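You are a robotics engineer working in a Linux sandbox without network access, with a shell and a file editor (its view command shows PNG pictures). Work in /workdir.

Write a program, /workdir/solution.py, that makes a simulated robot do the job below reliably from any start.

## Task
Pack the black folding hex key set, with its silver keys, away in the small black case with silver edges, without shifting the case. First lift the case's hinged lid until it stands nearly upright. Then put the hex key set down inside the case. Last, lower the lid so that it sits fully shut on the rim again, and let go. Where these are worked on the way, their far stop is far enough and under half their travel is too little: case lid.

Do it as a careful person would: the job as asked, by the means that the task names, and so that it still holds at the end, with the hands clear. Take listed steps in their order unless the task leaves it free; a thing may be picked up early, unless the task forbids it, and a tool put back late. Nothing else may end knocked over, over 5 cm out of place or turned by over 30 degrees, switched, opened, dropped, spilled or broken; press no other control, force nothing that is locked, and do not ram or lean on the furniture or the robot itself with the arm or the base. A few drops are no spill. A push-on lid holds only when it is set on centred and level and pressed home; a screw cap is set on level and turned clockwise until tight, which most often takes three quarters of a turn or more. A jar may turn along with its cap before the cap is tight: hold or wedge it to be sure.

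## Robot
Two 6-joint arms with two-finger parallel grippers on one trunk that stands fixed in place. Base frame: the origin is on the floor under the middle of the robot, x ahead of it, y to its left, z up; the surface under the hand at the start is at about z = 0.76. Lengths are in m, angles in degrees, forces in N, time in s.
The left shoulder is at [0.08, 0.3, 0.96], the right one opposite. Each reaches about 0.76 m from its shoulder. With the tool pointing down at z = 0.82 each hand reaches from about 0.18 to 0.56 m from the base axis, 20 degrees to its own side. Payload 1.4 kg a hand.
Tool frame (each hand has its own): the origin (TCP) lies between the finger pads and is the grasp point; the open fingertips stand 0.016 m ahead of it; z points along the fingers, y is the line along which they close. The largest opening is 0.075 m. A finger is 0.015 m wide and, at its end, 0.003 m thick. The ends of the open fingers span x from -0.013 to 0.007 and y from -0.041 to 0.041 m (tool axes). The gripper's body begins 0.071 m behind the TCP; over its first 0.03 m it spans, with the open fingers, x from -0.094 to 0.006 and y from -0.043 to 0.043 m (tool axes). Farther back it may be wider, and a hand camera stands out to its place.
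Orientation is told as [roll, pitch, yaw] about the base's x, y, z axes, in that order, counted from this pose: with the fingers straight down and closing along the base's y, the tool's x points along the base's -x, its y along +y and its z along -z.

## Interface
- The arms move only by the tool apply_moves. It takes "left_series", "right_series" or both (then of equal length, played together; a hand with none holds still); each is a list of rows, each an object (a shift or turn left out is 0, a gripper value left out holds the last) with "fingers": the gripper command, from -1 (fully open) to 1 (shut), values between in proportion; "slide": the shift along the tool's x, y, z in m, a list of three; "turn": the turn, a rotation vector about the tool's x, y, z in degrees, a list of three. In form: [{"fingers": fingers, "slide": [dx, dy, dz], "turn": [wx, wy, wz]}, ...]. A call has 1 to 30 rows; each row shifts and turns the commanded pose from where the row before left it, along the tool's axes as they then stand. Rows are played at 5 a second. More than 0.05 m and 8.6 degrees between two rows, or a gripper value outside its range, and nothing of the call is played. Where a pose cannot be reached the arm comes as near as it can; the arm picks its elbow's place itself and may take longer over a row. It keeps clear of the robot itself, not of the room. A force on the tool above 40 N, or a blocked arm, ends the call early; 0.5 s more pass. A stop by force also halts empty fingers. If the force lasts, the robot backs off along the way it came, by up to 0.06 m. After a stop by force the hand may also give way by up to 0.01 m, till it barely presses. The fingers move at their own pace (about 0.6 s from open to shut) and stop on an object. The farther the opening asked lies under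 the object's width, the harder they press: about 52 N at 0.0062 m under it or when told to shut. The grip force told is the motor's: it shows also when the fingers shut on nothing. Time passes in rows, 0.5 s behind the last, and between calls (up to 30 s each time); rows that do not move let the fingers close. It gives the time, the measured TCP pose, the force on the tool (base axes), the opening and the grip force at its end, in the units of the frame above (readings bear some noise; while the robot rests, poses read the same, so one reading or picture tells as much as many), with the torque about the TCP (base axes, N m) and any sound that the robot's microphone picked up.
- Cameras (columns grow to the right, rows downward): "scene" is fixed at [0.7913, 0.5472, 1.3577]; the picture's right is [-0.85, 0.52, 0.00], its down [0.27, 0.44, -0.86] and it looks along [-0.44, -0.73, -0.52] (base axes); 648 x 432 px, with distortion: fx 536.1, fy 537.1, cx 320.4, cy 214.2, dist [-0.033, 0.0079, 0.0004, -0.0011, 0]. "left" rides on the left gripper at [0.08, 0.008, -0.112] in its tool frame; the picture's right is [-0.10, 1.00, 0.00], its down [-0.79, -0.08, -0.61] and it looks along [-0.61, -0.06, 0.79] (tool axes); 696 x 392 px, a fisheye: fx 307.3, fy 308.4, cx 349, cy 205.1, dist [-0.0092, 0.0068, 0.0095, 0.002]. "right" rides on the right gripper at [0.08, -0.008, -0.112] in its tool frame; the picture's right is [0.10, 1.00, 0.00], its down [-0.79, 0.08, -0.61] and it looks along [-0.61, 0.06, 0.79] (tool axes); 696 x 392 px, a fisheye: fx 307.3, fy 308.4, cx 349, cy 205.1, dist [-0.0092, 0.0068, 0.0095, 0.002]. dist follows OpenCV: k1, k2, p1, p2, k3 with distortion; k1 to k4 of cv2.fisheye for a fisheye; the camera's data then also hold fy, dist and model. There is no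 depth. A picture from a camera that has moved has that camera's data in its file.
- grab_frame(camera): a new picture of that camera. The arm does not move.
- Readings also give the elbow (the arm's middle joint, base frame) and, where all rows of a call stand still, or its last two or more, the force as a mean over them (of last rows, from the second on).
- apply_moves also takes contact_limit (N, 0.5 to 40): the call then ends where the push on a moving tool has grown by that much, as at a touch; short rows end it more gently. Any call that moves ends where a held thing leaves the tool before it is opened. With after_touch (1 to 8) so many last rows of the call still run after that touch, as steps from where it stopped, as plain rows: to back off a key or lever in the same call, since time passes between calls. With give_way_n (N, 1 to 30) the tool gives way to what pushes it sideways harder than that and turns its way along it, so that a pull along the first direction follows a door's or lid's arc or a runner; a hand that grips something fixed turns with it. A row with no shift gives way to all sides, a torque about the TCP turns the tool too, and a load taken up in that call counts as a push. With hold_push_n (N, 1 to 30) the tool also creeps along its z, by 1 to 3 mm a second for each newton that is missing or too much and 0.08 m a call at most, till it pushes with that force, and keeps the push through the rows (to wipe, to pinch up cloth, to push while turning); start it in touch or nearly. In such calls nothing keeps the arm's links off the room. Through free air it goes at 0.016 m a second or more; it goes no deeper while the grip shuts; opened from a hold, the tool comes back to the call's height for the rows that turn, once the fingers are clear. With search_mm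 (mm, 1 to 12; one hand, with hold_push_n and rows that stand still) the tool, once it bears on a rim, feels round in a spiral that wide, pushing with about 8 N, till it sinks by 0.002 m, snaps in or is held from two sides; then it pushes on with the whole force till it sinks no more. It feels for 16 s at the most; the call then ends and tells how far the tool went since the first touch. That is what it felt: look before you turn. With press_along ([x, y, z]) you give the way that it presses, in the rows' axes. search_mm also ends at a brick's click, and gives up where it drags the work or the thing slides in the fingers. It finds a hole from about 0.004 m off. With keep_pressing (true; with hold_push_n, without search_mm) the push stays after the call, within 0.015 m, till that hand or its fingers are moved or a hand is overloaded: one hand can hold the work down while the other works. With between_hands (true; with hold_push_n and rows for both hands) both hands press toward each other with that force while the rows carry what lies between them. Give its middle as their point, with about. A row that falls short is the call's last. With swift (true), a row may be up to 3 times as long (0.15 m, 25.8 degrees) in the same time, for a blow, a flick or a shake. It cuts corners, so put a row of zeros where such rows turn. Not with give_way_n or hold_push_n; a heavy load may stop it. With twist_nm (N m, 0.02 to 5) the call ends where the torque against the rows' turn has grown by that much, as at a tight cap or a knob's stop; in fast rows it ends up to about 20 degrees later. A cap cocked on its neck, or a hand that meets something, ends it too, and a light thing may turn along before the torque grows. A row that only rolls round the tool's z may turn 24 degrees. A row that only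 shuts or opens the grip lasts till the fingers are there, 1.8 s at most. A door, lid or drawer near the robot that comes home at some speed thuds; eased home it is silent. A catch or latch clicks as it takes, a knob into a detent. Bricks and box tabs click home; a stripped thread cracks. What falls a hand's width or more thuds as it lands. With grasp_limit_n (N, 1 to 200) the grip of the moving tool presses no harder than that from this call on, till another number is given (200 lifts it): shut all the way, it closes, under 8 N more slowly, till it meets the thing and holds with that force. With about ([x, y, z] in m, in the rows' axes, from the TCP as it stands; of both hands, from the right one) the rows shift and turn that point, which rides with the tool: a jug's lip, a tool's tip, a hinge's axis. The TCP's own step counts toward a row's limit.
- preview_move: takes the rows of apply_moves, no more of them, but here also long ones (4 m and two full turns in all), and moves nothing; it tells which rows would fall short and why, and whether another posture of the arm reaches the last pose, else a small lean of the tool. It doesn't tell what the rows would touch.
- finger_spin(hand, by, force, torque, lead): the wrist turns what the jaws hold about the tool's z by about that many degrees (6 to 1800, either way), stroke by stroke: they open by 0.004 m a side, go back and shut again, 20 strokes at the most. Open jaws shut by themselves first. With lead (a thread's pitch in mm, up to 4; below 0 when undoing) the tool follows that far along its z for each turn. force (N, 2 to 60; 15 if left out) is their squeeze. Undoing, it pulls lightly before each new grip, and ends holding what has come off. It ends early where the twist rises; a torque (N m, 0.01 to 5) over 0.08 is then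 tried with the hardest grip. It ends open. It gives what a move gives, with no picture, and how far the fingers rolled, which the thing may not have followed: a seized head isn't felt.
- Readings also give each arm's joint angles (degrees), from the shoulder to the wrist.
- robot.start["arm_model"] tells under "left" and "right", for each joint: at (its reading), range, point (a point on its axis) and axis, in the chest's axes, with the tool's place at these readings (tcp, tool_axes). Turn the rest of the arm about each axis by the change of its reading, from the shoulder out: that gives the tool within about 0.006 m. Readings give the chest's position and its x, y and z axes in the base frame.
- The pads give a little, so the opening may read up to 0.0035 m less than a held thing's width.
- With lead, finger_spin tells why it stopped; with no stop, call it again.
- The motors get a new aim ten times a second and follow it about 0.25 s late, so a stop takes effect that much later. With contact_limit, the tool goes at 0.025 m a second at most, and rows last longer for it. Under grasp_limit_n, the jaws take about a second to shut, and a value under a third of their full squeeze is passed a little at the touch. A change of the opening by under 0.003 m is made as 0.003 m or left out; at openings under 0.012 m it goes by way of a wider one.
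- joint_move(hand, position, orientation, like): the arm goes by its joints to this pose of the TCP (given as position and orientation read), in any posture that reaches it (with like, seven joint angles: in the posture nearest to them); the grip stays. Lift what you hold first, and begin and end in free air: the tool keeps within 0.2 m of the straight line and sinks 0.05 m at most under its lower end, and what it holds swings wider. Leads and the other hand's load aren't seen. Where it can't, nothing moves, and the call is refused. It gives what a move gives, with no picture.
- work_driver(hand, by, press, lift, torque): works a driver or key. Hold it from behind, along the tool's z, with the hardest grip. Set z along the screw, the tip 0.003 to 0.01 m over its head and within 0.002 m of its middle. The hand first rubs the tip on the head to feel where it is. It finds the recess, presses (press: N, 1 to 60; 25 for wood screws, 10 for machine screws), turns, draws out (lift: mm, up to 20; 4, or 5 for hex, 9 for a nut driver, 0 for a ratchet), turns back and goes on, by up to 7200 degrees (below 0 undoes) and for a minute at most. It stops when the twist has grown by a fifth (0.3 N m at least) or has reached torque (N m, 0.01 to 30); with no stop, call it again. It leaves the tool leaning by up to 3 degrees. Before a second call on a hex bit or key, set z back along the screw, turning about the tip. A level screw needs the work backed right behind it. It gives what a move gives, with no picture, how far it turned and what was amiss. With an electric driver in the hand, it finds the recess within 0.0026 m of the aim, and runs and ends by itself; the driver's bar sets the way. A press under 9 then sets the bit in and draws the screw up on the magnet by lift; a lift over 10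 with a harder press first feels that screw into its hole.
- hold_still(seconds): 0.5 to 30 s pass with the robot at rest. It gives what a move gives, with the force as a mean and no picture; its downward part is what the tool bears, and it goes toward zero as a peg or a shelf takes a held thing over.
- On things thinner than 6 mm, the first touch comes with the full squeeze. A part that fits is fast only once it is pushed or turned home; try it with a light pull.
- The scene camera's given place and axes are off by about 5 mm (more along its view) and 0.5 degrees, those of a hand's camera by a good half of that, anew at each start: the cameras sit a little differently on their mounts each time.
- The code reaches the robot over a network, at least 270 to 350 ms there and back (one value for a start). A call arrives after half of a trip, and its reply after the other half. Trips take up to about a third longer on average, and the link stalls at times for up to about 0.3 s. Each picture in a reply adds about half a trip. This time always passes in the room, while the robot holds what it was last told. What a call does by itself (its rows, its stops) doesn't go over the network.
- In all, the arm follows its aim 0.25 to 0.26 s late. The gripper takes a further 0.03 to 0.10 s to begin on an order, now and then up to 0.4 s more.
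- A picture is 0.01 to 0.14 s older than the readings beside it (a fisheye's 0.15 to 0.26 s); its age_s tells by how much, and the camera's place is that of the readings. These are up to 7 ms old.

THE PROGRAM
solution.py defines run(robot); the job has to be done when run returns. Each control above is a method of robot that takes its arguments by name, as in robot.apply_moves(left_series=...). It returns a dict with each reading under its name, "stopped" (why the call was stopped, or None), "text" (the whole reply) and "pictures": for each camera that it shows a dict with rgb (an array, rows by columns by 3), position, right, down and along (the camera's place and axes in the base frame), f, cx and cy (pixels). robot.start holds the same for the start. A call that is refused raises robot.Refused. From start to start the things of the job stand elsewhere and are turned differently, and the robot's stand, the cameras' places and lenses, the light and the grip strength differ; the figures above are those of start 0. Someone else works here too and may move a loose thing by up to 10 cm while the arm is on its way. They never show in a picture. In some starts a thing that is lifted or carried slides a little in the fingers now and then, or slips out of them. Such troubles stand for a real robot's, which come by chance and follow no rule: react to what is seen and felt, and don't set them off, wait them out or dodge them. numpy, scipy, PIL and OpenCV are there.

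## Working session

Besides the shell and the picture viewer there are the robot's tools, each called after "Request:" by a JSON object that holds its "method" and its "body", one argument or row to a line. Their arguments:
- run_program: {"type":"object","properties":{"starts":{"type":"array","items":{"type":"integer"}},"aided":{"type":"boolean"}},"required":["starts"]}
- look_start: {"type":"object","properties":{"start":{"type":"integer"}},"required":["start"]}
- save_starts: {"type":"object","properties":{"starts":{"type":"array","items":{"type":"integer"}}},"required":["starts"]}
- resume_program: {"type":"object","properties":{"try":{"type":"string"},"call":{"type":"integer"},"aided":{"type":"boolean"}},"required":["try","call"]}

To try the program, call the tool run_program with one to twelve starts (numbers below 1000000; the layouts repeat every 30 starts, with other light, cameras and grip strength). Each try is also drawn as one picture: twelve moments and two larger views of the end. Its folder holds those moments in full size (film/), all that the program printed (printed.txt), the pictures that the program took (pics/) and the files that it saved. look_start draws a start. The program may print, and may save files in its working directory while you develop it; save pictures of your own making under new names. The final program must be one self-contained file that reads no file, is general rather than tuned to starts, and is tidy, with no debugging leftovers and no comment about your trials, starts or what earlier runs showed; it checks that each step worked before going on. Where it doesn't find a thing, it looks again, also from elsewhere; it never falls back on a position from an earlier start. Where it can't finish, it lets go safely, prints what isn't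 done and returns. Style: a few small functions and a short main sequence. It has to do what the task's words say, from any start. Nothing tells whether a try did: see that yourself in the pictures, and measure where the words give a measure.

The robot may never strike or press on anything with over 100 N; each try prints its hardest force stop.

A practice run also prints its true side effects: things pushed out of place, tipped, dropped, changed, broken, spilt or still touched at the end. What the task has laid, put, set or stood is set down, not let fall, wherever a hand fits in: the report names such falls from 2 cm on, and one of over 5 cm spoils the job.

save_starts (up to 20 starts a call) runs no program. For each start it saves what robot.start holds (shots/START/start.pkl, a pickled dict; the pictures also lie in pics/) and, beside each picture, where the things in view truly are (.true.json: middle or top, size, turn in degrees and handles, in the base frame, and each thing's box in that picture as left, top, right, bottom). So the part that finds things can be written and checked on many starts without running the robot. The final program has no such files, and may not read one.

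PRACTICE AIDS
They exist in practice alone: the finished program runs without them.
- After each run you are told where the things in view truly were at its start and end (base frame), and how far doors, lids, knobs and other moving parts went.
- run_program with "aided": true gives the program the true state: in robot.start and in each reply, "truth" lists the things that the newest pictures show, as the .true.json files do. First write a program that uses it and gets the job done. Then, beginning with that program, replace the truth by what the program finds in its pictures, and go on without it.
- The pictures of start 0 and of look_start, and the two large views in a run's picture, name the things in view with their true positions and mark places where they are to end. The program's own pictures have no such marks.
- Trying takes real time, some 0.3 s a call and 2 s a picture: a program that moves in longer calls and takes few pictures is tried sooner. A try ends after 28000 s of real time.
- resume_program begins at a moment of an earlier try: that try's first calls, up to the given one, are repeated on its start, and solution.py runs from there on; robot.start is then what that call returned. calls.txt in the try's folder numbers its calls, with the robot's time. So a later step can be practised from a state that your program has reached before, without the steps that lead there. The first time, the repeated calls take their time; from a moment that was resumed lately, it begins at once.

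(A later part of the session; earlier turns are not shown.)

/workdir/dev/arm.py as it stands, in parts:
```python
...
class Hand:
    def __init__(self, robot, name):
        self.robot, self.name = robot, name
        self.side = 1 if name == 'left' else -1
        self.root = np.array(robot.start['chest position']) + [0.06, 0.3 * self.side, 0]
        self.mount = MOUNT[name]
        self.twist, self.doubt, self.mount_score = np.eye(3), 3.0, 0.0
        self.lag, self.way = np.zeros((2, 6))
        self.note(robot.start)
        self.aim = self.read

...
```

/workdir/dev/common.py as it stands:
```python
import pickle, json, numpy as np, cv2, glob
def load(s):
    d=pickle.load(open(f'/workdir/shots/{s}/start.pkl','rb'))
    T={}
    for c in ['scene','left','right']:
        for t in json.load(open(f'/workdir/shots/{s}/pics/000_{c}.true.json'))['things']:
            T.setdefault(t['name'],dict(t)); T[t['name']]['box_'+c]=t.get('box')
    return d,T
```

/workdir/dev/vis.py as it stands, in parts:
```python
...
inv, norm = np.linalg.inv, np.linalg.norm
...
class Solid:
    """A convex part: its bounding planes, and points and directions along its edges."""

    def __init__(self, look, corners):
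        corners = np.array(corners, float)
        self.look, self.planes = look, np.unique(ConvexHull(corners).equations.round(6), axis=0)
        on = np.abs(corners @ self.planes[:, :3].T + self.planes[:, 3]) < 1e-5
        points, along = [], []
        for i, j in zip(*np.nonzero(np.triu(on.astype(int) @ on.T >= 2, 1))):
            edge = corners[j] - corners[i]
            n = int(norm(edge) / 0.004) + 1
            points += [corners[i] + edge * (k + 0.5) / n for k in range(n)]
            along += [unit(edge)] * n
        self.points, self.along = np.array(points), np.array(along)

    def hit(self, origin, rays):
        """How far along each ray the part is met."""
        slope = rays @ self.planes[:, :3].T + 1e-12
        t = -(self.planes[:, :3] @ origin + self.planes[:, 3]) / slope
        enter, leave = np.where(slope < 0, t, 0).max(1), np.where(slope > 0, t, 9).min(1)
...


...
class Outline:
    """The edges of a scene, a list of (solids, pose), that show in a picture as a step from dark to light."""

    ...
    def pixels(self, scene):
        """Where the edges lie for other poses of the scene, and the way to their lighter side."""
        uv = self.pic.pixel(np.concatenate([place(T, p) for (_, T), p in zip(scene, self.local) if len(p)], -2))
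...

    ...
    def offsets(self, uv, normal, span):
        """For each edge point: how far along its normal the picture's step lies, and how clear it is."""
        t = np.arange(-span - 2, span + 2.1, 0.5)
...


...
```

View /workdir/viz/c.png

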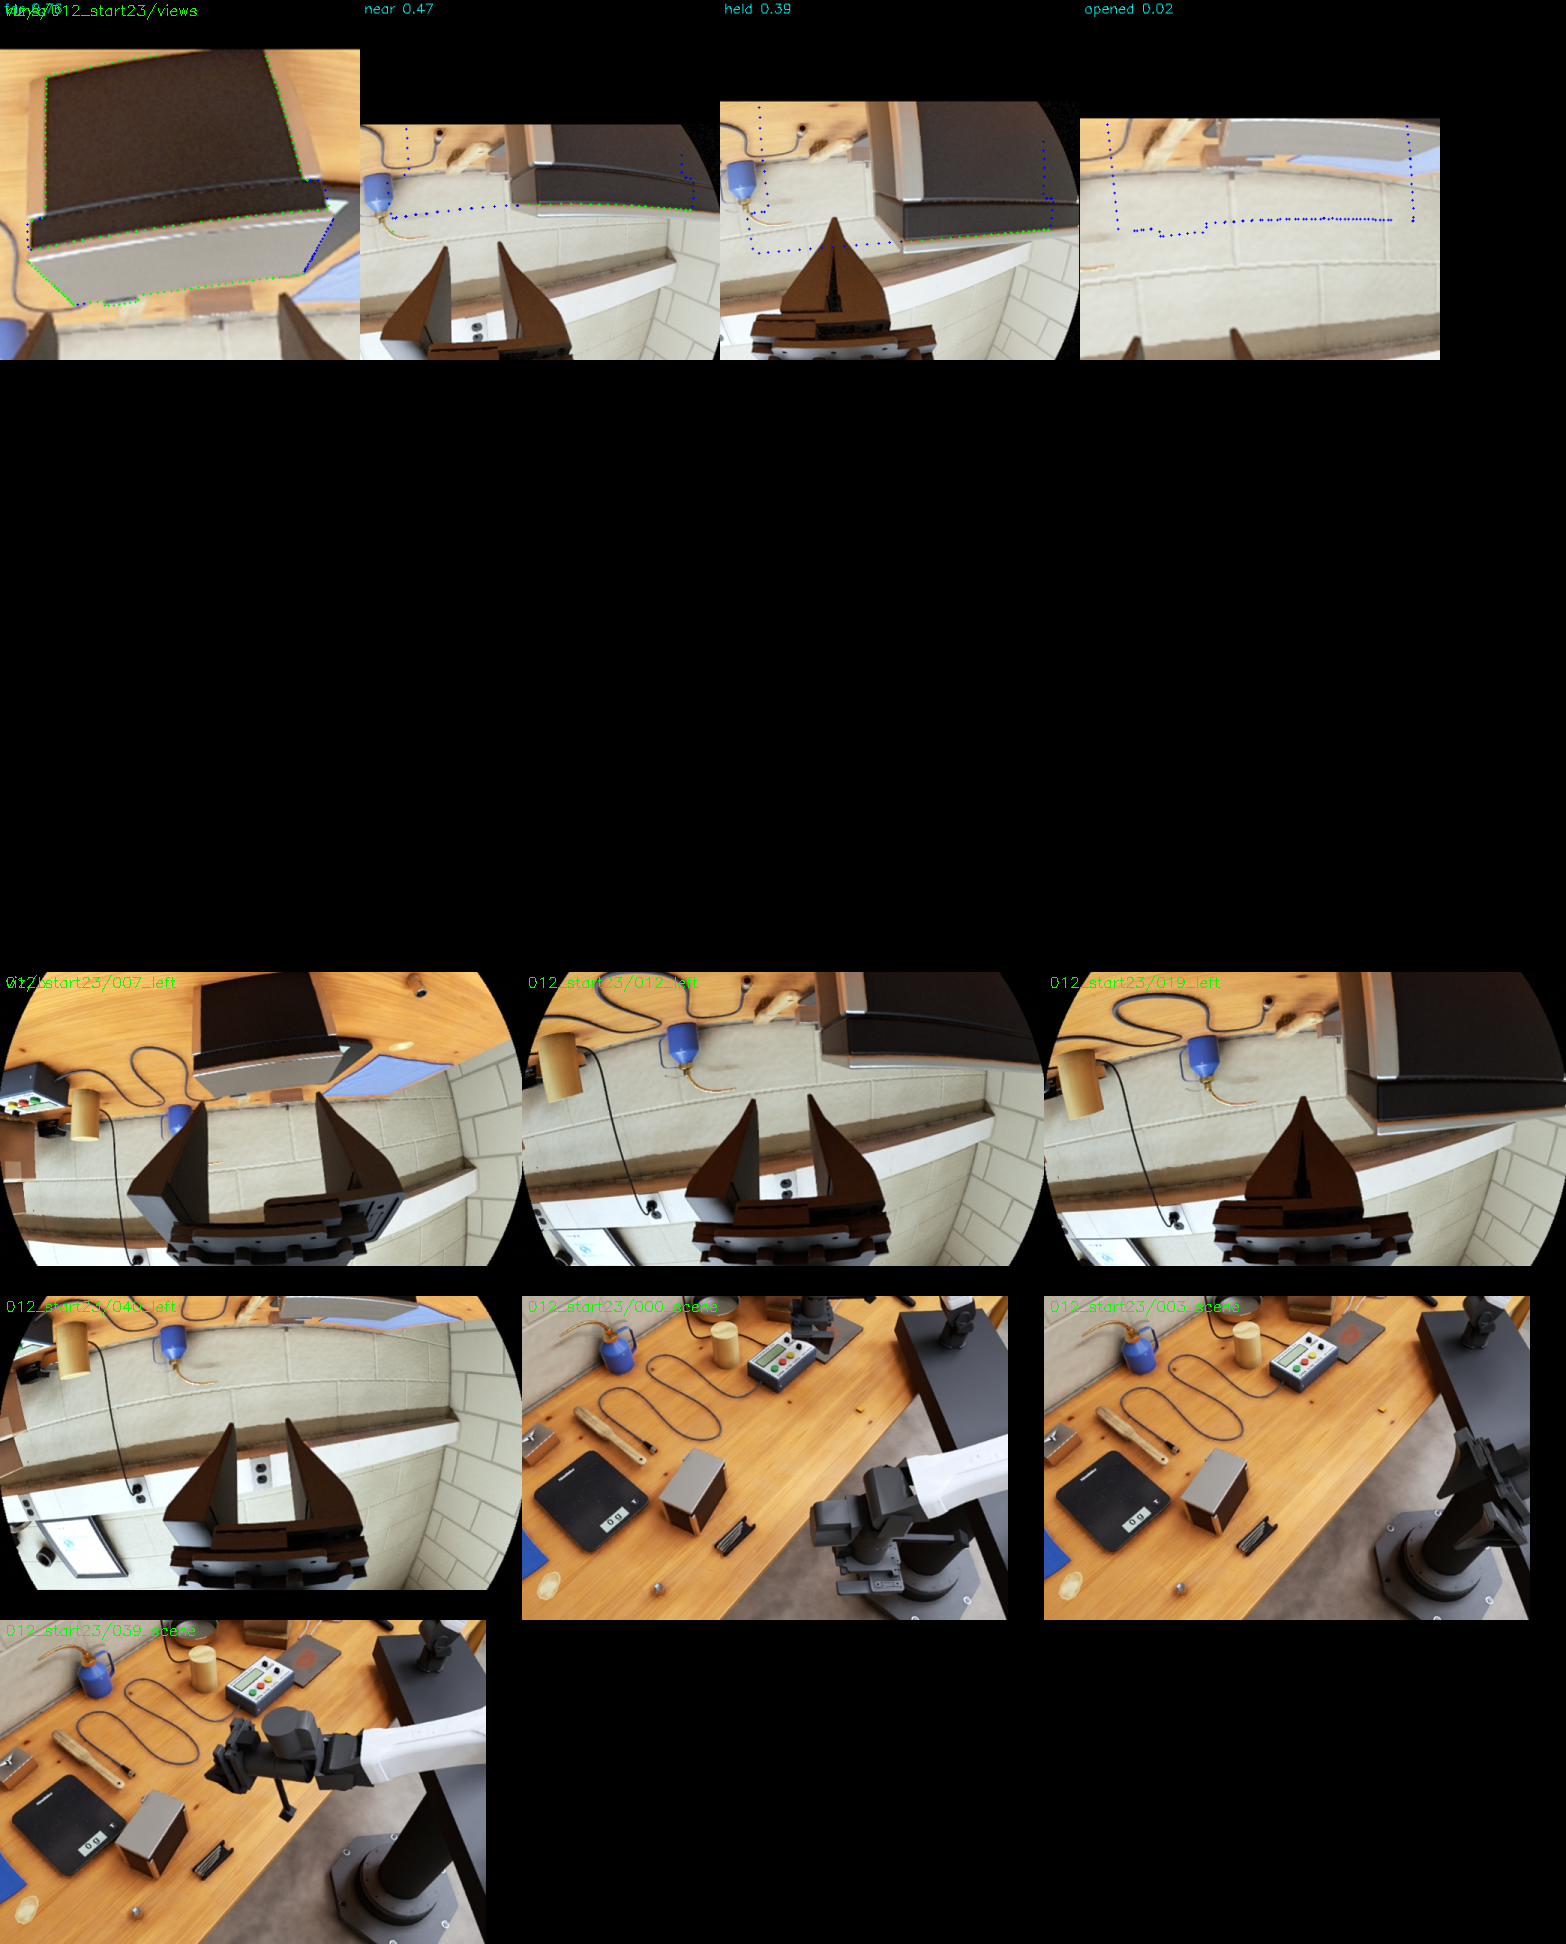

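```bash
cd /workdir; cat > dev/p1.py <<'E'
"""Opens the small case, sets the hex key set down inside it and shuts the lid.

Things are found by fitting edge models to the pictures. Each contact is planned for the hand that reaches it best,
measured again with that hand's camera just before the touch, and checked afterwards.
"""
import warnings

import cv2
import numpy as np
from numpy.linalg import inv, norm
from scipy.linalg import eigvalsh
from scipy.ndimage import map_coordinates
from scipy.spatial import ConvexHull
from scipy.spatial.transform import Rotation

X, Y, Z = np.eye(3)
TABLE, CLUTTER = 0.76, 0.83


class Setback(Exception):
    """One attempt at a step went wrong; the step can be tried again."""


class Unfinished(Exception):
    """The job cannot be completed."""


# ---------------------------------------------------------------- geometry

def unit(v):
    return v / (norm(v, axis=-1, keepdims=True) + 1e-12)


def rot(axis, degrees=1.0):
    v = np.asarray(axis, float) * np.asarray(degrees, float)[..., None]
    return Rotation.from_rotvec(v.reshape(-1, 3), degrees=True).as_matrix().reshape(v.shape + (3,))


def turn_of(R):
    return Rotation.from_matrix(R).as_rotvec(degrees=True)


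def frame(R=np.eye(3), p=(0, 0, 0)):
    R, p = np.asarray(R), np.asarray(p)
    T = np.zeros(np.broadcast_shapes(R.shape[:-2], p.shape[:-1]) + (4, 4))
    T[..., :3, :3], T[..., :3, 3], T[..., 3, 3] = R, p, 1
    return T


def shift(p):
    return frame(p=p)


def about(R, point):
    return frame(R, point - R @ point)


def place(T, points):
    return points @ np.swapaxes(T[..., :3, :3], -1, -2) + T[..., None, :3, 3]


def grid(*axes):
    return np.stack(np.meshgrid(*axes, indexing='ij'), -1).reshape(-1, len(axes)).astype(float)


def over(value):
    return np.maximum(value, 0)


def cheapest(cost, low, high, count):
    """The numbers between low and high with the least cost: random samples, then ever closer ones round the best."""
    rng, low, high = np.random.default_rng(0), np.array(low, float), np.array(high, float)
    x = rng.uniform(low, high, (count, len(low)))
    for spread in (0.1, 0.06, 0.04, 0.02, 0.01, 0.005, 0):
        costs = np.concatenate([cost(part) for part in np.array_split(x, len(x) // 2000 + 1)])
        best = x[costs.argsort()[:count // 100]]
        noise = rng.normal(0, spread, (20 * len(best), len(low))) * (high - low)
        x = np.r_[best, np.clip(np.repeat(best, 20, 0) + noise, low, high)]
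    return costs.min(), best[0]


# ---------------------------------------------------------------- edge models in pictures

AIR, BLACK, METAL, GREY, HIDDEN = range(5)


class Solid:
    """A convex part: its bounding planes, and points and directions along its edges."""

    def __init__(self, look, *corners):
        corners = np.concatenate(corners)
        self.look, self.planes = look, np.unique(ConvexHull(corners).equations.round(6), axis=0)
        on = np.abs(corners @ self.planes[:, :3].T + self.planes[:, 3]) < 1e-5
        points, along = [], []
        for i, j in zip(*np.nonzero(np.triu(on.astype(int) @ on.T >= 2, 1))):
            edge = corners[j] - corners[i]
            n = int(norm(edge) / 0.004) + 1
            points += [corners[i] + edge * (k + 0.5) / n for k in range(n)]
            along += [unit(edge)] * n
        self.points, self.along = np.array(points), np.array(along)

    def hit(self, origin, rays):
        """How far along each ray the part is met; 9 where it is missed."""
        slope = rays @ self.planes[:, :3].T + 1e-12
        t = -(self.planes[:, :3] @ origin + self.planes[:, 3]) / slope
        enter, leave = np.where(slope < 0, t, 0).max(1), np.where(slope > 0, t, 9).min(1)
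        return np.where(enter < leave, enter, 9)


class Picture:
    """A picture as two planes: red, in which black parts stand out, and red less blue, in which grey ones do."""

    def __init__(self, data):
        self.data = data
        self.pose = frame(np.stack([data[k] for k in ('right', 'down', 'along')], 1), data['position'])
        rgb = cv2.GaussianBlur(data['rgb'].astype(np.float32), (0, 0), 0.7)
        self.planes = np.stack([rgb[..., 0], over(rgb[..., 0] - rgb[..., 2])])

    @property
    def eye(self):
        return self.pose[:3, 3]

    def pixel(self, points):
        x, y, z = np.moveaxis((points - self.eye) @ self.pose[:3, :3], -1, 0)
        c, r = self.data, np.hypot(x, y) + 1e-9
        if c['model'] == 'fisheye':
            a, terms = np.minimum(np.arctan2(r, z), 1.5), c['dist']
        else:
            a, terms = np.minimum(r / np.maximum(z, 1e-6), 1.5), c['dist'][:2]
        scale = a * np.polyval([*terms[::-1], 1], a * a) / r
        return np.stack([c['cx'] + c['f'] * x * scale, c['cy'] + c['fy'] * y * scale], -1)

    def inside(self, uv):
        c = self.data
        framed = ((uv > 3) & (uv < np.array(c['rgb'].shape[1::-1]) - 4)).all(-1)
        return framed & (np.hypot(uv[..., 0] - c['cx'], uv[..., 1] - c['cy']) < 1.08 * c['f'])

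    def value(self, plane, uv, order=1):
        return map_coordinates(self.planes, np.broadcast_arrays(plane, uv[..., 1], uv[..., 0]), order=order, mode='nearest')


class Outline:
    """The edges of a scene, a list of (solids, pose), that show in a picture as a step from dark to light."""

    def __init__(self, pic, scene, count=9999):
        parts = [(g, s, T, inv(T)) for g, (solids, T) in enumerate(scene) for s in solids]
        drawn = [part for part in parts if part[1].look != HIDDEN]
        group = np.concatenate([[g] * len(s.points) for g, s, _, _ in drawn])
        rays = np.concatenate([place(T, s.points) for _, s, T, _ in drawn]) - pic.eye
        along = np.concatenate([s.along @ T[:3, :3].T for _, s, T, _ in drawn])
        reach = norm(rays, axis=1)
        across = unit(np.cross(along, rays)) * reach[:, None] / pic.data['f']
        fan = np.concatenate([rays + k * across for k in (-1.7, -0.3, 0.3, 1.7, 0)])
        hits = np.stack([s.hit(place(back, pic.eye)[0], fan @ back[:3, :3].T) for _, s, _, back in parts])
        depth, first = hits.min(0).reshape(5, -1), hits.argmin(0).reshape(5, -1)
        looks = np.where(depth < 9, np.array([s.look for _, s, _, _ in parts])[first], AIR)[:4]
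        black = (looks[1:3] == BLACK).any(0)
        dark = looks == np.where(black, BLACK, GREY)
        shown = (dark[0] == dark[1]) & (dark[1] != dark[2]) & (dark[2] == dark[3]) & (black | (looks == AIR).any(0))
        shown &= (looks != HIDDEN).all(0) & (depth[4] > 1 - 0.002 / reach) & pic.inside(pic.pixel(rays + pic.eye))
        shown &= shown.cumsum() % max(1, shown.sum() // count) == 0
        ends = pic.eye + np.stack([rays, rays + across * np.where(dark[1], 1, -1)[:, None]], 1)
        self.pic, self.plane, self.size = pic, np.where(black, 0, 1)[shown], shown.sum()
        self.local = [place(inv(T), ends[shown & (group == g)].reshape(-1, 3)) for g, (_, T) in enumerate(scene)]

    def pixels(self, scene):
        """Where the edges lie for other poses of the scene, and the way to their lighter side."""
        uv = self.pic.pixel(np.concatenate([place(T, p) for (_, T), p in zip(scene, self.local) if len(p)], -2))
        return uv[..., ::2, :], unit(uv[..., 1::2, :] - uv[..., ::2, :])

    def contrast(self, scene, *steps):
        uv, normal = self.pixels(scene)
        dark, light = (np.stack([self.pic.value(self.plane, uv + side * k * normal, 0) for k in steps]) for side in (-1, 1))
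        return (np.clip((light - dark) / (light + dark + 25), -0.2, 0.5) * self.pic.inside(uv)).mean((0, -1))

    def offsets(self, uv, normal, span):
        """For each edge point: how far along its normal the picture's step lies, and how clear it is."""
        t = np.arange(-span - 2, span + 2.1, 0.5)
        line = self.pic.value(self.plane[:, None], uv[:, None] + t[:, None] * normal[:, None])
        rise, level, t = line[:, 4:] - line[:, :-4], line[:, 4:] + line[:, :-4] + 25, t[3:-3]
        peak = (rise[:, 1:-1] >= rise[:, :-2]) & (rise[:, 1:-1] >= rise[:, 2:])
        clear = np.minimum(rise / level, 0.3)[:, 1:-1] / 0.3 * peak
        n, i = np.arange(len(uv)), (clear * np.exp(-0.7 * (t / span) ** 2)).argmax(1)
        a, b, c = rise[n, i], rise[n, i + 1], rise[n, i + 2]
        return t[i] + 0.25 * np.clip((a - c) / (a - 2 * b + c - 1e-6), -1, 1), np.clip(clear[n, i] * 2 - 0.4, 0, 1)


def fit(pic, model, prior, sigma, start, spans):
    """Adjusts the numbers of model(numbers) till its edges lie on the picture's. Gives a score and the numbers.

    The score is the share of edges found; it is low unless they are found in both directions of the picture.
    """
    x, sigma = np.array(start, float), np.asarray(sigma, float)
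    for span in spans:
        edges = Outline(pic, model(x))
        if edges.size < 20:
            return 0.0, x
        uv, normal = edges.pixels(model(x))
        offset, clear = edges.offsets(uv, normal, span)
        J = ((edges.pixels(model(x + 0.01 * np.diag(sigma)))[0] - uv) * normal).sum(-1).T * 100
        step, pull = np.zeros(len(x)), (prior - x) / np.where(sigma > 0, sigma, np.inf)
        for scale in (0.6, 0.4, 0.3, 0.3):
            w = 0.3 * clear / (1 + ((offset - J @ step) / (scale * span)) ** 2) ** 2
            step = np.linalg.solve(J.T * w @ J + np.eye(len(x)), J.T * w @ offset + pull)
        x += step * sigma
    found = clear * np.exp(-((offset - J @ step) / 1.5) ** 2)
    ways = normal.T * np.where(edges.plane, 0.4, 1)
    shares = eigvalsh(ways * found @ normal + 0.5 * np.eye(2), ways @ normal + np.eye(2))
    return float(np.sqrt(shares.prod())), x


def best_fit(pic, model, prior, sigma, starts, spans=(14, 10, 7, 5, 3, 2)):
    return max((fit(pic, model, prior, sigma, x, spans) for x in starts), key=lambda result: result[0])


def peaks(scores, tries, apart, count):
    found = []
    for _ in range(count):
        found.append(tries[scores.argmax()])
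        scores = np.where((np.abs(tries - found[-1]) < apart).all(1), -9, scores)
    return found


# ---------------------------------------------------------------- the things
# The case's x runs along the hinge, its y from the front to the hinge; both things have their origin under their middle.

RIM, LID_TOP, FLOOR = 0.09, 0.11, 0.004
HALF = np.array([0.0675, 0.0376])
HINGE = np.array([0, 0.038, RIM])
KEYS_MIDDLE = np.array([0, 0, 0.0095])


def strip(i, j, heights):
    corners = HALF + [(-0.009, 0.0001), (0.0001, -0.009), (0.0018, 0.0018)]
    return Solid(METAL, [(i * x, j * y, z) for x, y in corners for z in heights])


def slab(look, heights, wider=0.0):
    return Solid(look, grid(*np.outer(HALF + wider, [-1, 1]), heights))


def side_plate(s):
    outline = [(-0.046, 0.003), (-0.043, 0), (0.042, 0), (0.047, 0.005), (0.047, 0.0135), (0.042, 0.0185), (-0.043, 0.0185), (-0.046, 0.0155)]
    return Solid(BLACK, [(x, s * y, z) for x, z in outline for y in (0.0113, 0.0154)])


BODY = [slab(BLACK, (0, RIM + 0.0001))] + [strip(i, j, (0, RIM)) for i in (-1, 1) for j in (-1, 1)]
LID = [slab(BLACK, (RIM - 0.0001, 0.105)), slab(METAL, (0.105, LID_TOP), 0.0003), slab(GREY, (LID_TOP, LID_TOP + 0.0001), 0.0003),
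       Solid(GREY, grid((-0.05, -0.03), (-0.0415, -0.0377), (0.1, 0.1127))), strip(-1, -1, (RIM, 0.105)), strip(1, -1, (RIM, 0.105))]
KEYS = [side_plate(-1), side_plate(1), Solid(BLACK, grid((-0.0395, 0.0415), (-0.0144, 0.0144), (0, 0.0025))),
        Solid(METAL, grid([0.0434], (-0.0095, 0.0095), (0.006, 0.0173)), grid([-0.009], [0.0095], (0.0295, 0.0325)),
              grid([-0.029], [-0.0095], (0.02, 0.025)))]


def hinged(angle):
    return about(rot(-X, angle), HINGE)


def rolled(angle):
    """The hex key set as it lies when it is rolled about its long axis."""
    return shift(0.006 * np.abs(np.sin(np.radians(angle)))[..., None] * Z) @ about(rot(X, angle), KEYS_MIDDLE)


class Thing:
    """What is known of a thing. Its angle is that of the lid, or the roll of the hex key set."""

    def __init__(self, name, parts, size, height, angle_doubt):
        self.name, self.parts, self.size, self.height, self.angle_doubt = name, parts, size, height, angle_doubt
        self.place, self.yaw, self.angle, self.angles = None, 0.0, 0.0, [0]

    @property
    def pose(self):
        return frame(rot(Z, self.yaw), self.place)

    def model(self, pivot, mask):
        """The scene for the numbers: place (3), yaw, the camera's error as a turn about the pivot (3), angle."""
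        return lambda x: self.parts(about(rot(x[..., 4:7]), pivot) @ frame(rot(Z, x[..., 3]), x[..., :3]), x[..., 7]) + mask

    def search(self, pic, angle, doubt, mask):
        """Tries every place and yaw where the picture shows something black on the wooden top."""
        model, pitch, turn = self.model(pic.eye, mask), 0.003 + 0.025 * self.size, np.eye(8)[3]
        spots = grid(np.arange(0.2, 0.85, pitch), np.arange(-0.45, 0.45, pitch), [TABLE], *[[0]] * 4, [angle])
        uv, (red, warm) = pic.pixel(spots[:, :3] + 0.3 * self.size * Z), pic.planes
        wood = ((warm > 0.25 * red) & (red > 0.5 * np.median(red))).astype(np.float32)
        likely = cv2.erode(red, np.ones((int(self.size * 300),) * 2)) < 0.3 * np.median(red) + 15
        likely &= cv2.blur(wood, (int(self.size * 1000) + 30,) * 2) > 0.25
        spots = spots[pic.inside(uv) & (map_coordinates(likely, uv.T[::-1], order=0) > 0)]
        if not len(spots):
            return 0.0, None
        spots[:, 3] = np.degrees(np.arctan2(*(spots[:, :2] - pic.eye[:2]).T[::-1]))
        middle = spots[norm(pic.pixel(spots[:, :3]) - [pic.data['cx'], 0.7 * pic.data['cy']], axis=1).argmin()]
        turns, scores = np.arange(0, 360, 9)[:, None] * turn, []
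        for t in turns:
            edges = Outline(pic, model(middle + t), 40)
            scores.append(edges.contrast(model(spots + t), pitch * 550) if edges.size else np.zeros(len(spots)))
        starts = peaks(np.concatenate(scores), np.concatenate(spots + turns[:, None]), [0.02, 0.02, 1, 25, 1, 1, 1, 1], 12)
        sigma = [0.02, 0.02, 0.002, 15, doubt, doubt, doubt, self.angle_doubt * (angle > 0)]
        return max((fit(pic, model, x, sigma, x, (6, 4, 3, 2)) for s in starts for x in (s, s + 180 * turn)), key=lambda result: result[0])


E
cat > dev/p2.py <<'E'
# ---------------------------------------------------------------- the arms
# Joints are base, shoulder, elbow (0 when stretched), wrist pitch, wrist yaw and roll.

UPPER, FORE, LINK, HAND, OFFSET = 0.264, 0.2522, 0.074, 0.1663, 0.044
LOWEST, HIGHEST = np.array([[-100, -60, 10, -84, -84, -113], [100, 110, 140, 84, 84, 113]])
STICK = np.array([0.19, 0.66, 0.36, 0.28, 0.3, 0.25])
PARKED = np.array([0, -40, 105, 45, 0, 0.0])
SHOULDER = np.eye(6)[1]
WIDE = 0.075


def to_joints(root, T):
    """The joint angles for tool poses. Beyond the arm's reach the elbow's angle is negative."""
    x, z = T[..., :3, 0], T[..., :3, 2]
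    w = T[..., :3, 3] - OFFSET * x - HAND * z - root
    out = unit(w * [1, 1, 0])
    pitch = np.arctan2(-z[..., 2], (z * out).sum(-1))
    r, h = (w * out).sum(-1) - LINK * np.cos(pitch) - 0.02, w[..., 2] + LINK * np.sin(pitch)
    stretch = (r * r + h * h - UPPER ** 2 - FORE ** 2) / (2 * UPPER * FORE)
    elbow = np.arccos(np.clip(stretch, -1, 1)) - over(stretch - 1)
    shoulder = np.arctan2(r, h) - np.arctan2(FORE * np.sin(elbow), UPPER + FORE * np.cos(elbow))
    down = -np.sin(pitch)[..., None] * out - np.cos(pitch)[..., None] * Z
    yaw = np.arcsin(np.clip((z * np.cross(Z, out)).sum(-1), -1, 1))
    roll = np.arctan2((x * np.cross(z, down)).sum(-1), (x * down).sum(-1))
    wrist = pitch - shoulder - elbow + np.radians(76.24)
    return np.degrees(np.stack([np.arctan2(w[..., 1], w[..., 0]), shoulder, elbow, wrist, yaw, roll], -1))


def to_pose(root, q):
    base, shoulder, elbow, pitch, yaw, roll = np.moveaxis(q, -1, 0)
    return (frame(rot(Z, base), root) @ frame(rot(Y, shoulder), 0.02 * X) @ frame(rot(Y, elbow), UPPER * Z)
            @ frame(rot(Y, pitch + 13.76), FORE * Z) @ frame(rot(X, -yaw), LINK * Z) @ frame(rot(Z, roll)) @ shift([OFFSET, 0, HAND]))


def strain(q):
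    """A cost that is small for easy postures, and 10 or more beyond the joints' limits."""
    beyond = (over(LOWEST - q) + over(q - HIGHEST)).sum(-1)
    near = (over(1 - np.minimum(q - LOWEST, HIGHEST - q) / [9, 9, 25, 9, 9, 9]) ** 2).sum(-1)
    return near + 0.2 * (q[..., 4] / 90) ** 2 + 10 * (beyond > 0) + beyond


def hand_points(gap):
    """Points on the fingers, the gripper's body, its motor and its camera, in the tool's frame."""
    fingers = [(x, s * (gap / 2 + np.interp(-z, [-0.016, 0.015, 0.052], [0.003, 0.007, 0.021])), z)
               for z in np.linspace(0.016, -0.062, 10) for x in np.linspace(0.007, z - 0.024, 2 + int((0.02 - z) / 0.025)) for s in (-1, 1)]
    body = grid(np.linspace(-0.094, 0.006, 5), np.linspace(-0.043, 0.043, 5), (-0.071, -0.1))
    body = body[(np.abs(body[:, 0] + 0.044) > 0.04) | (np.abs(body[:, 1]) > 0.04)]
    motor = np.concatenate(rot(Z, np.arange(0, 360, 45))[:, None] @ grid([0.033], [0], (-0.125, -0.155, -0.19))[..., None])[..., 0] - OFFSET * X
    return np.r_[fingers, body, motor, grid((0.063, 0.105), (-0.025, 0.025), (-0.1, -0.145)), grid((0.02, 0.04), [0], [-0.12])]


def finger(s):
    tip = grid((0.0073, -0.0042), (-s * 0.0004, s * 0.0022), [0.0131])
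    middle = grid((0.0078, -0.033), (s * 0.0008, s * 0.0069), [-0.015])
    return [Solid(BLACK, tip, middle), Solid(BLACK, middle, grid((0.0085, -0.075), (s * 0.0008, s * 0.0216), [-0.052]))]


FINGERS = {s: finger(s) for s in (-1, 1)}
FINGER_MASKS = {s: [Solid(HIDDEN, grid((0.01, -0.012), (-s * 0.003, s * 0.006), [0.018]), grid((0.01, -0.09), (-s * 0.003, s * 0.024), (-0.052, -0.07)))]
                for s in (-1, 1)}
BODY_MASK = [Solid(HIDDEN, grid((-0.1, 0.012), (-0.07, 0.07), (-0.2, -0.045)))]
KEYS_MASK = [Solid(HIDDEN, grid((-0.051, 0.051), (-0.019, 0.019), (-0.003, 0.03)))]
KEYS_POINTS = np.r_[grid(np.linspace(-0.046, 0.046, 9), (-0.0155, 0.0155), (0, 0.019)), [(-0.009, 0.01, 0.033), (-0.03, -0.01, 0.026)]]


class Hand:
    """One arm. It keeps what its camera has shown of its errors: the camera's mount and the twist of the whole hand."""

    def __init__(self, robot, name):
        self.robot, self.name, self.side = robot, name, 1 if name == 'left' else -1
        self.root = np.array(robot.start['chest position']) + [0.06, 0.3 * self.side, 0]
        self.note(robot.start)
        self.aim, self.lag, self.way = self.read, np.zeros(6), np.zeros(6)
        self.twist, self.doubt = np.eye(3), 3.0
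        self.mount = inv(self.pose()) @ Picture(robot.start['pictures'][name]).pose
        self.given_mount, self.mount_score = self.mount, 0.4
        self.load = None  # the pose of the hex key set in the tool's frame, while it is held

    def note(self, reply):
        base, shoulder, _, elbow, pitch, yaw, roll = reply[self.name + '_joint angles']
        self.read = np.array([-self.side * base, shoulder, elbow - 13.76, pitch, self.side * (yaw - 90), -self.side * roll])
        self.gap = reply[self.name + '_finger_gap']

    def pose(self, q=None):
        T = to_pose(self.root, self.read if q is None else q)
        return frame(self.twist @ T[..., :3, :3], T[..., :3, 3])

    def joints(self, T):
        return to_joints(self.root, frame(self.twist.T @ T[..., :3, :3], T[..., :3, 3]))

    def points(self):
        own = hand_points(self.gap)
        return own if self.load is None else np.r_[own, place(self.load, KEYS_POINTS)]

    def call(self, rows, **options):
        reply = self.robot.apply_moves(**{self.name + '_series': rows}, **options)
        self.note(reply)
        if reply['stopped']:
            self.aim, self.lag, self.way = self.read, np.zeros(6), np.zeros(6)
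            raise Setback(reply['stopped'])

    def grip(self, gap, force=200):
        self.call([{'fingers': 1 - 2 * gap / WIDE}], grasp_limit_n=force)

    def jump(self, q):
        """Goes by the robot's own joint move, which also makes the commanded pose known exactly."""
        T = to_pose(self.root, q)
        angles = Rotation.from_matrix(T[:3, :3] @ rot(Y, 180)).as_euler('xyz', degrees=True)
        self.note(self.robot.joint_move(hand=self.name, position=T[:3, 3].tolist(), orientation=angles.tolist()))
        self.aim, self.lag, self.way = q, q - self.read, np.zeros(6)

    def follow(self, path, pace):
        """Moves through these joint angles, commanding each joint ahead by what its friction holds it back."""
        aims, last, rows = [self.aim], self.read, []
        for q in path:
            way = np.where(np.abs(q - last) > 0.25 * STICK, np.sign(q - last), self.way)
            self.lag = self.lag + (way - self.way) * STICK
            count = int(max(norm((self.pose(q) - self.pose(last))[:3, 3]) / pace, norm(q - last) / (200 * pace))) + 1
            aims += list(np.linspace(last, q, count + 1)[1:] + self.lag)
            self.way, last = way, q
        poses = to_pose(self.root, np.array(aims))
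        for step in inv(poses[:-1]) @ poses[1:]:
            turn = turn_of(step[:3, :3])
            count = int(max(norm(step[:3, 3]) / 0.049, norm(turn) / 8.5)) + 1
            rows += [{'slide': (step[:3, 3] @ rot(turn, k / count) / count).tolist(), 'turn': (turn / count).tolist()} for k in range(count)]
        for i in range(0, len(rows), 30):
            self.call(rows[i:i + 30])
        self.aim, self.way = aims[-1], self.way * (0.4 if pace > 0.02 else 1)
        self.lag = np.clip(self.aim - self.read, -1.5 - 2 * STICK, 1.5 + 2 * STICK)

    def move(self, T, pace=0.006, tries=1):
        """Moves straight to a pose; with more tries, corrects what is left."""
        for _ in range(tries):
            now = self.pose()
            share = np.linspace(0, 1, int(norm((T - now)[:3, 3]) / 0.02) + 2)[1:]
            poses = frame(rot(turn_of(T[:3, :3] @ now[:3, :3].T), share) @ now[:3, :3], now[:3, 3] + np.outer(share, (T - now)[:3, 3]))
            self.follow(np.clip(self.joints(poses), LOWEST - 3, HIGHEST + 3), pace)
            if norm((T - self.pose())[:3, 3]) < 0.0017:
                return

    def picture(self):
        """A picture with the camera's pose corrected. Open fingers in it show how the camera sits on its mount."""
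        pic = Picture(self.robot.grab_frame(camera=self.name)['pictures'][self.name])

        def fingers(x):
            T = pic.pose @ inv(self.given_mount) @ shift(x)
            return [(FINGERS[s], T @ shift(s * WIDE / 2 * Y)) for s in (-1, 1)] + [(BODY_MASK, T)]

        if self.gap > WIDE - 0.002:
            score, x = fit(pic, fingers, np.zeros(3), [0.003] * 3, np.zeros(3), (14, 10, 7, 5, 3, 2))
            if score > self.mount_score:
                self.mount_score, self.mount = score, shift(-x) @ self.given_mount
        pic.pose = self.pose() @ self.mount
        return pic

    def mask(self, with_load=True):
        T = self.pose()
        own = [(FINGER_MASKS[s], T @ shift(s * self.gap / 2 * Y)) for s in (-1, 1)] + [(BODY_MASK, T)]
        return own + ([(KEYS_MASK, T @ self.load)] if with_load and self.load is not None else [])

    def look(self, thing, doubt, angles, others=()):
        """Measures a thing that lies about where it is thought to; tells whether it was seen, None if it is out of view."""
        pic = self.picture()
        model = thing.model(self.pose()[:3, 3], self.mask() + list(others))
        ray = unit(thing.place + thing.height * Z - pic.eye)
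        side, steps = unit(np.cross(ray, pic.pose[:3, 1])), np.linspace(-3, 3, 29) * doubt
        moves = grid(steps, steps, [-self.doubt, 0, self.doubt])
        moves = np.c_[moves[:, :2] @ [side, np.cross(ray, side)], 0 * moves[:, 0], moves[:, 2:] * ray, 0 * moves[:, 0]]
        results = []
        for angle in angles:
            prior = np.r_[thing.place, thing.yaw, 0, 0, 0, angle]
            edges = Outline(pic, model(prior), 80)
            if edges.size >= 30:
                starts = peaks(edges.contrast(model(prior + moves), 3, 8), prior + moves, [doubt] * 3 + [99] * 5, 3 if len(angles) < 3 else 1)
                sigma = [doubt, doubt, min(doubt, 0.008), 100 * doubt + 0.5] + [self.doubt] * 3 + [thing.angle_doubt * (len(angles) > 1 or angle > 0)]
                results.append(best_fit(pic, model, prior, sigma, starts))
        if not results:
            return None
        score, x = max(results, key=lambda result: result[0])
        if score > 0.45:
            thing.place, thing.yaw, thing.angle = x[:3], x[3], x[7]
            self.twist, self.doubt = rot(-x[4:7]) @ self.twist, 0.6
        return score > 0.45

    def look_at_load(self):
        """Measures how the hex key set sits between the fingers."""
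        pic, T, mask = self.picture(), self.pose(), self.mask(with_load=False)

        def load(x):
            return shift(x[..., :3]) @ about(rot(x[..., 3:]), 0.007 * Z) @ self.load

        def model(x):
            return [(KEYS, T @ load(x))] + mask

        starts = grid((-0.006, 0, 0.006), [0], [0], [0], (-24, -12, 0, 12, 24), [0])
        score, x = best_fit(pic, model, np.zeros(6), [0.006, 0.0007, 0.004, 1.5, 12, 1], starts)
        if score > 0.35:
            self.load = load(x)


E
cat > dev/p3.py <<'E'
# ---------------------------------------------------------------- plans

OPEN, SHUT = 86.0, -3.0
PINCH_GAP, PICK_GAP, RELEASE_GAP = 0.034, 0.05, 0.039
NO_PLAN = 10


def clearance(case, points, angle):
    """How far points are from the case and its lid; negative inside them."""
    gaps = []
    for T, low, high in ((case.pose, 0, RIM), (case.pose @ hinged(angle), RIM, LID_TOP)):
        d = np.abs(place(inv(T), points) - (low + high) / 2 * Z) - [*HALF, (high - low) / 2]
        gaps.append(norm(over(d), axis=-1) + np.minimum(d.max(-1), 0))
    return np.minimum(*gaps)


def lift_needed(case, points, margin, outside):
    """How far points, in the open case's frame, must be raised to be reached straight from above with this margin."""
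    u, v = np.abs(points[..., 0]) - HALF[0], points[..., 1]
    wall = np.maximum(u, np.abs(v) - HALF[1])
    level = np.where(wall < -0.004 - margin, FLOOR, np.where(wall < 0.002 + margin, RIM + margin, outside))
    lid = (u < 0.002 + margin) & (v > HINGE[1] - 0.08 * np.cos(np.radians(case.angle)) - margin) & (v < 0.06 + margin)
    return (np.where(lid, 0.172 + margin, level) - points[..., 2]).max(-1)


def lowness(points):
    """A cost for hand points that come down among the other things on the top."""
    lowest = points[..., 2].min(-1)
    return 20 * over(CLUTTER + 0.01 - lowest) + 2000 * over(TABLE + 0.02 - lowest)


def pointing(hand, target, heading, pitch, roll):
    """Tool axes for a heading that is counted from the line from the arm's base to the target."""
    way = target - hand.root
    return rot(Z, np.degrees(np.arctan2(way[1], way[0])) + heading) @ rot(Y, 90 + pitch) @ rot(Z, roll)


def plan_view(hand, thing, case, near):
    """Joint angles from which the hand's camera has the whole thing in view, close to the joint angles near."""
    middle, points = thing.place + (thing.height + 0.0003 * thing.angle * (thing is case)) * Z, hand.points()
    best = 0.16 + thing.size * 0.75 + 0.0005 * thing.angle * (thing is case)

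    def pose(x):
        R = pointing(hand, middle, *x[..., :3].T)
        return frame(R, middle - (R @ (hand.mount[:3, 3] + x[..., 3:] * [-0.29, 0, 0.96])[..., None])[..., 0])

    def cost(x):
        q, at = hand.joints(pose(x)), place(pose(x), points)
        room = np.minimum(clearance(case, at, case.angle), at[..., 2] - CLUTTER).min(-1)
        return strain(q) + 300 * over(0.035 - room) + 15 * (x[:, 3] - best) + (norm(q - near, axis=1) / 70) ** 2 + (over(55 - x[:, 1]) / 20) ** 2

    return hand.joints(pose(cheapest(cost, [-60, 25, -100, best], [60, 88, 100, best + 0.15], 1000)[1]))


class LidWork:
    """A way to turn the lid: a point of the fingertips stays on a point of the lid, while the hand turns by a share of the lid's angle.

    The tab is pinched from its sides, or hooked from below to lift the lid; the lid's top is pushed to lower it.
    """
    RANGES = {'pinch': ([-88, -8, -1, -0.5], [88, 8, 1, 1]),
              'hook': ([-85, -5, -113, -0.3, -1], [85, 60, 113, 0.7, 1]),
              'push': ([-85, 5, -113, -0.3, -1], [85, 90, 113, 0.7, 1])}
    OUTWARD = {'pinch': [0, -0.5, 0.7], 'hook': [0, -1, -0.2], 'push': [0, 0, 1.5]}

    def __init__(self, kind, hand, case, goal):
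        self.kind, self.hand, self.case, self.start, self.goal = kind, hand, case, case.angle, goal
        self.gap = PINCH_GAP if kind == 'pinch' else 0
        self.cost, self.numbers = cheapest(self.costs, *self.RANGES[kind], 600)

    def contact(self, x):
        """The tool's axes at the start, the point of the fingertips and the point of the lid."""
        if self.kind == 'pinch':
            R = rot(Z, self.case.yaw + x[..., 1]) @ rot(X, x[..., 0]) @ rot(Y, 180) @ rot(Z, np.where(x[..., 2] < 0, -90, 90))
            return R, np.array([0.0045, 0, 0.013]), np.array([-0.04, -0.04, 0.1105])
        R = pointing(self.hand, self.case.place, x[..., 0], x[..., 1], x[..., 2])
        corner = np.where(x[..., 4:] < 0, [-0.0055, 0, 0.0135], [0.0045, 0, 0.0135])
        return R, corner, np.array([-0.04, -0.04, 0.097] if self.kind == 'hook' else [0, -0.024, 0.113])

    def pose(self, angle, away=0.0, x=None):
        """The tool's pose at an angle of the lid, drawn back from the contact by a distance."""
        x = self.numbers if x is None else x
        R, tip, spot = self.contact(x)
        lid = self.case.pose @ hinged(angle)
        R = rot(-lid[:3, 0], x[..., 3] * (angle - self.start)) @ R
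        back = unit(lid[:3, :3] @ self.OUTWARD[self.kind] - R[..., 2])
        return frame(R, place(lid, spot)[0] - (R @ tip[..., None])[..., 0] + away * back)

    def costs(self, x):
        points, first, last = hand_points(self.gap), over(self.start), over(self.goal)
        wanted = np.minimum(0.12 * norm(points - self.contact(x)[1][..., None, :], axis=-1) - 0.004, 0.008)
        costs = []
        for angle, away in [(first, 0.035), (last, 0.035)] + [(a, 0) for a in np.linspace(first, last, 5)]:
            T = self.pose(angle, away, x)
            at, axes = place(T, points), (self.case.pose @ hinged(angle))[:3, :3].T @ T[:, :3, :3]
            clash = over(wanted - clearance(self.case, at, angle)).max(-1)
            costs.append(strain(self.hand.joints(T)) + lowness(at) + 2000 * clash + self.awkward(axes, x))
        return np.max(costs, 0) + 0.5 * np.mean(costs, 0) + 0.3 * x[:, 3] ** 2

    def awkward(self, axes, x):
        """How badly the tool's axes, given in the lid's frame, suit the contact."""
        if self.kind == 'pinch':
            corner = unit(axes[:, :, 0] + axes[:, :, 2]) @ unit(Y - Z)
            return 1.2 * (1 - corner) ** 2 + 100 * over(0.1 - corner) + 0.5 * (x[:, 1] / 8) ** 2
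        if self.kind == 'hook':
            return 1.2 + 10 * over(-axes[:, 2, 2] - 0.1) ** 2 + 10 * over(-axes[:, 2, 0] - 0.1) ** 2 + 3 * over(0.6 - axes[:, 1, 2])
        return 0.4 + 2 * over(0.6 + axes[:, 2, 2]) ** 2


def plan_lid(hands, case, goal):
    """The easiest way to turn the lid to the goal, or else half way there."""
    for end in (goal, (goal + case.angle) / 2):
        works = [LidWork(kind, hand, case, end) for hand in hands for kind in ('pinch', 'hook' if goal > case.angle else 'push')]
        best = min(works, key=lambda work: work.cost)
        if best.cost < NO_PLAN:
            return best
    raise Setback('the lid is out of reach')


def grasp(x):
    """The tool in the hex key set's frame, for: the place along the set, the tilt toward an end and which way round."""
    R = rot(Y, 180 + x[..., 1]) @ rot(Z, np.where(x[..., 2] < 0, 180, 0))
    return frame(R, x[..., :1] * X + 0.0135 * Z - R @ [-0.001, 0, 0.007])


def pick_pose(keys, x):
    """The tool for a grasp; a fourth number leans it sideways. A set that lies on its side is taken by its two other faces."""
    return keys.pose @ shift(0.022 * np.abs(np.sin(np.radians(x[..., 3:4]))) * Z) @ about(rot(X, x[..., 3]), KEYS_MIDDLE) @ grasp(x)


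def pick_cost(hand, keys, case, x):
    T = pick_pose(keys, x)
    at, top = place(T, hand_points(PICK_GAP)), keys.place[2]
    blocked = over(lift_needed(case, place(inv(case.pose), at), 0.008, -1))
    sunk = over(top - at[..., 2].min(-1)) + 0.03 * over(top + 0.035 - at[:, 60:, 2].min(-1)) + over(top + 0.012 - at[:, 60:, 2].min(-1))
    reach = np.maximum(strain(hand.joints(T)), strain(hand.joints(shift(0.04 * Z) @ T)))
    return reach + 10 * (blocked > 0) + 100 * blocked + 2000 * sunk + (x[:, 3] / 20) ** 2 + 0.2 * (x[:, 0] / 0.036) ** 2


PLACINGS = [-90, -72, -100, -0.03, -0.02], [270, 72, 100, 0.03, 0.02]


def placing(case, load, x):
    """The tool when the set is as deep in the case as it gets, the tool over the rim before that, and what it costs.

    The numbers are the set's heading, slope and roll, and where its middle is in the case.
    """
    lying = frame(rot(Z, x[:, 0]) @ rot(Y, x[:, 1]) @ rot(X, x[:, 2]), x[:, 3:5] @ [X, Y]) @ shift(-KEYS_MIDDLE)
    T = lying @ inv(load)
    keys, own = place(lying, KEYS_POINTS), place(T, hand_points(RELEASE_GAP))
    tight, easy = (np.maximum(lift_needed(case, keys, m + 0.001, 0.2), lift_needed(case, own, m, 0.04)) for m in (0.003, 0.007))
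    lowest = keys[np.arange(len(x)), keys[..., 2].argmin(1)]
    fall, free_fall = tight - FLOOR - 0.01, tight + lowest[:, 2] - FLOOR
    room = HALF[0] - 0.004 + lowest[:, 0] * np.sign(lying[:, 0, 0] * x[:, 1])
    leaning = over(np.abs(x[:, 1]) - 40) / 30 * (30 * over(0.08 - room) + 4 * over(np.abs(lying[:, 1, 0]) - 0.5 * np.abs(lying[:, 0, 0])))
    cost = 60 * fall + 40 * free_fall + 400 * over(fall - 0.04) + 25 * np.minimum(easy - tight, 0.04) + leaning + 0.4 * (x[:, 2] / 90) ** 2
    down, above = (case.pose @ shift(lift[:, None] * Z) @ T for lift in (tight, np.maximum(tight, RIM + 0.012 - lowest[:, 2])))
    return down, above, cost + lowness(place(down, hand_points(RELEASE_GAP)[60:]))


def placing_cost(hand, case, load, x):
    down, above, cost = placing(case, load, x)
    return cost + np.maximum(strain(hand.joints(down)), strain(hand.joints(above)))


def plan_pick(hand, keys, case):
    """The cost and numbers of the grasp from which the set can best be put into the case."""
    def cost(x):
        return pick_cost(hand, keys, case, x) + placing_cost(hand, case, inv(grasp(x)), x[:, 4:])

    return cheapest(cost, [-0.037, -55, -1, -22] + PLACINGS[0], [0.037, 55, 1, 22] + PLACINGS[1], 12000)


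E
cat > dev/t9.py <<'E'
import sys,time; sys.path.insert(0,'/workdir/dev')
exec(''.join(open(f'/workdir/dev/p{i}.py').read() for i in(1,2,3)))
from common import load
np.set_printoptions(suppress=True,linewidth=200,formatter={'float':lambda v:f'{v:.3g}' if abs(v)>=1 else f'{v:.2f}'})
def setup(s):
    d,T=load(s)
    class R: start=d
    hands=[Hand(R,n) for n in('left','right')]
    case=Thing('case',None,0.135,0.055,5);keys=Thing('keys',None,0.05,0.01,0)
    for t,n in((case,'instrument case'),(keys,'folding hex key set')): t.place=np.array([*T[n]['centre'][:2],TABLE]);t.yaw=T[n]['yaw']
    return hands,case,keys
if __name__=='__main__':
  for s in range(int(sys.argv[1]),int(sys.argv[2])):
    hands,case,keys=setup(s);out=f'{s:2d}';t=time.time()
    for a,g in((0,OPEN),(84,SHUT)):
        case.angle=a
        try: w=plan_lid(hands,case,g);out+=f' |{w.kind} {w.hand.name[0]} {w.cost:.1f} {w.goal:.0f} {w.numbers[:4].round(1)}'
        except Setback: out+=' |NONE'
    print(out,f'{time.time()-t:.0f}s')
E
export OMP_NUM_THREADS=1 OPENBLAS_NUM_THREADS=1; (python3 dev/t9.py 0 15 > /tmp/a 2>&1 & python3 dev/t9.py 15 30 > /tmp/b 2>&1; wait); cat /tmp/a /tmp/b
```

```text
 0 |pinch r 0.6 86 [59.9 1.6 -0.10 -0.10] |pinch r 0.5 -3 [66.5 1.8 -0.50 -0.10] 2s
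 1 |pinch r 0.1 86 [-33.5 0.10 0.10 0.10] |pinch r 0.1 -3 [-42.8 0.00 0.60 0.10] 2s
 2 |pinch r 0.7 86 [-61.2 3.1 0.60 0.20] |push l 0.6 -3 [4.2 37.6 -98.8 0.00] 2s
 3 |pinch r 0.1 86 [54.2 0.30 -0.90 0.10] |pinch r 0.1 -3 [46.8 0.00 -0.50 0.10] 2s
 4 |pinch l 0.4 86 [60.2 -0.00 -0.60 -0.10] |pinch l 0.3 -3 [65 0.00 -0.30 -0.10] 2s
 5 |pinch l 0.1 86 [-38.6 0.10 0.70 0.10] |pinch l 0.1 -3 [-47 -0.00 0.10 0.10] 2s
 6 |pinch r 0.2 86 [55.7 0.00 -0.60 0.20] |pinch r 0.2 -3 [42.1 0.00 -1 0.20] 2s
 7 |pinch l 0.8 86 [60.8 -1.9 -0.50 -0.20] |pinch l 0.8 -3 [74.1 -2 -0.50 -0.20] 2s
 8 |pinch l 3.2 86 [-83.5 -4.7 0.80 -0.10] |push l 0.6 -3 [7 24.3 -97.5 0.10] 2s
 9 |pinch r 0.1 86 [-37.5 -0.10 0.70 0.20] |pinch r 0.1 -3 [-51.3 0.10 0.40 0.20] 2s
10 |pinch r 0.1 86 [-38.6 0.20 0.60 0.20] |pinch r 0.1 -3 [-48.9 0.40 0.30 0.10] 2s
11 |hook l 2.4 86 [9.8 17.7 -93 0.10] |push r 1.6 -3 [12.8 16.6 106 0.30] 2s
12 |pinch r 0.2 86 [55.7 0.00 -0.80 0.20] |pinch r 0.2 -3 [41.5 0.00 -0.60 0.20] 2s
13 |pinch r 0.2 86 [55.1 -0.40 -0.10 0.00] |pinch r 0.1 -3 [50.6 -0.20 -0.20 0.10] 2s
14 |pinch l 0.3 86 [55.3 -0.60 -0.00 -0.10] |pinch l 0.3 -3 [59.6 -0.50 -0.40 -0.00] 2s
15 |hook l 2.2 86 [-29.8 12.6 -83.8 0.40] |push l 0.7 -3 [40.8 22.5 2.2 0.40] 2s
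16 |pinch r 0.1 86 [53.9 0.00 -0.60 0.10] |pinch r 0.1 -3 [43.4 0.00 -0.90 0.10] 2s
17 |pinch l 0.7 86 [60 -0.20 -0.80 -0.20] |pinch l 0.6 -3 [75.5 -0.10 -0.70 -0.20] 2s
18 |pinch l 0.1 86 [-38.4 0.10 0.50 0.10] |pinch l 0.1 -3 [-47.5 -0.30 0.10 0.10] 2s
19 |pinch l 0.3 86 [-56.5 0.40 1 0.00] |pinch l 0.3 -3 [-58.9 0.50 0.70 0.00] 2s
20 |pinch l 0.3 86 [-54.5 0.00 0.00 0.00] |pinch l 0.3 -3 [-55.1 -0.00 0.60 0.00] 2s
21 |pinch r 0.2 86 [56.1 0.00 -0.60 0.20] |pinch r 0.2 -3 [41.1 -0.00 -1 0.20] 2s
22 |pinch l 0.2 86 [58 0.20 -0.10 0.10] |pinch l 0.1 -3 [52.5 -0.20 -0.70 0.00] 2s
23 |pinch l 1.2 86 [-69 0.70 0.60 0.10] |push l 0.6 -3 [10.1 36.9 -96.4 -0.00] 2s
24 |hook l 2.2 86 [-19.6 12.5 -83.8 0.40] |push r 0.6 -3 [5.6 36.7 57.5 -0.00] 2s
25 |pinch r 0.4 86 [-60 0.80 0.30 0.10] |pinch r 0.4 -3 [-67.7 1 0.00 0.10] 2s
26 |pinch r 0.1 86 [-38.3 -0.00 0.50 0.20] |pinch r 0.1 -3 [-51.5 -0.00 0.50 0.20] 2s
27 |pinch r 0.2 86 [-49.6 -0.20 0.50 0.10] |pinch r 0.2 -3 [-55.7 -0.20 0.20 0.10] 2s
28 |pinch l 0.4 86 [-60 1.3 0.30 0.00] |pinch l 0.4 -3 [-60.6 0.90 0.30 0.00] 2s
29 |pinch l 0.1 86 [-43.8 -0.00 0.90 0.10] |pinch l 0.1 -3 [-56.3 -0.10 0.30 0.10] 2s
```

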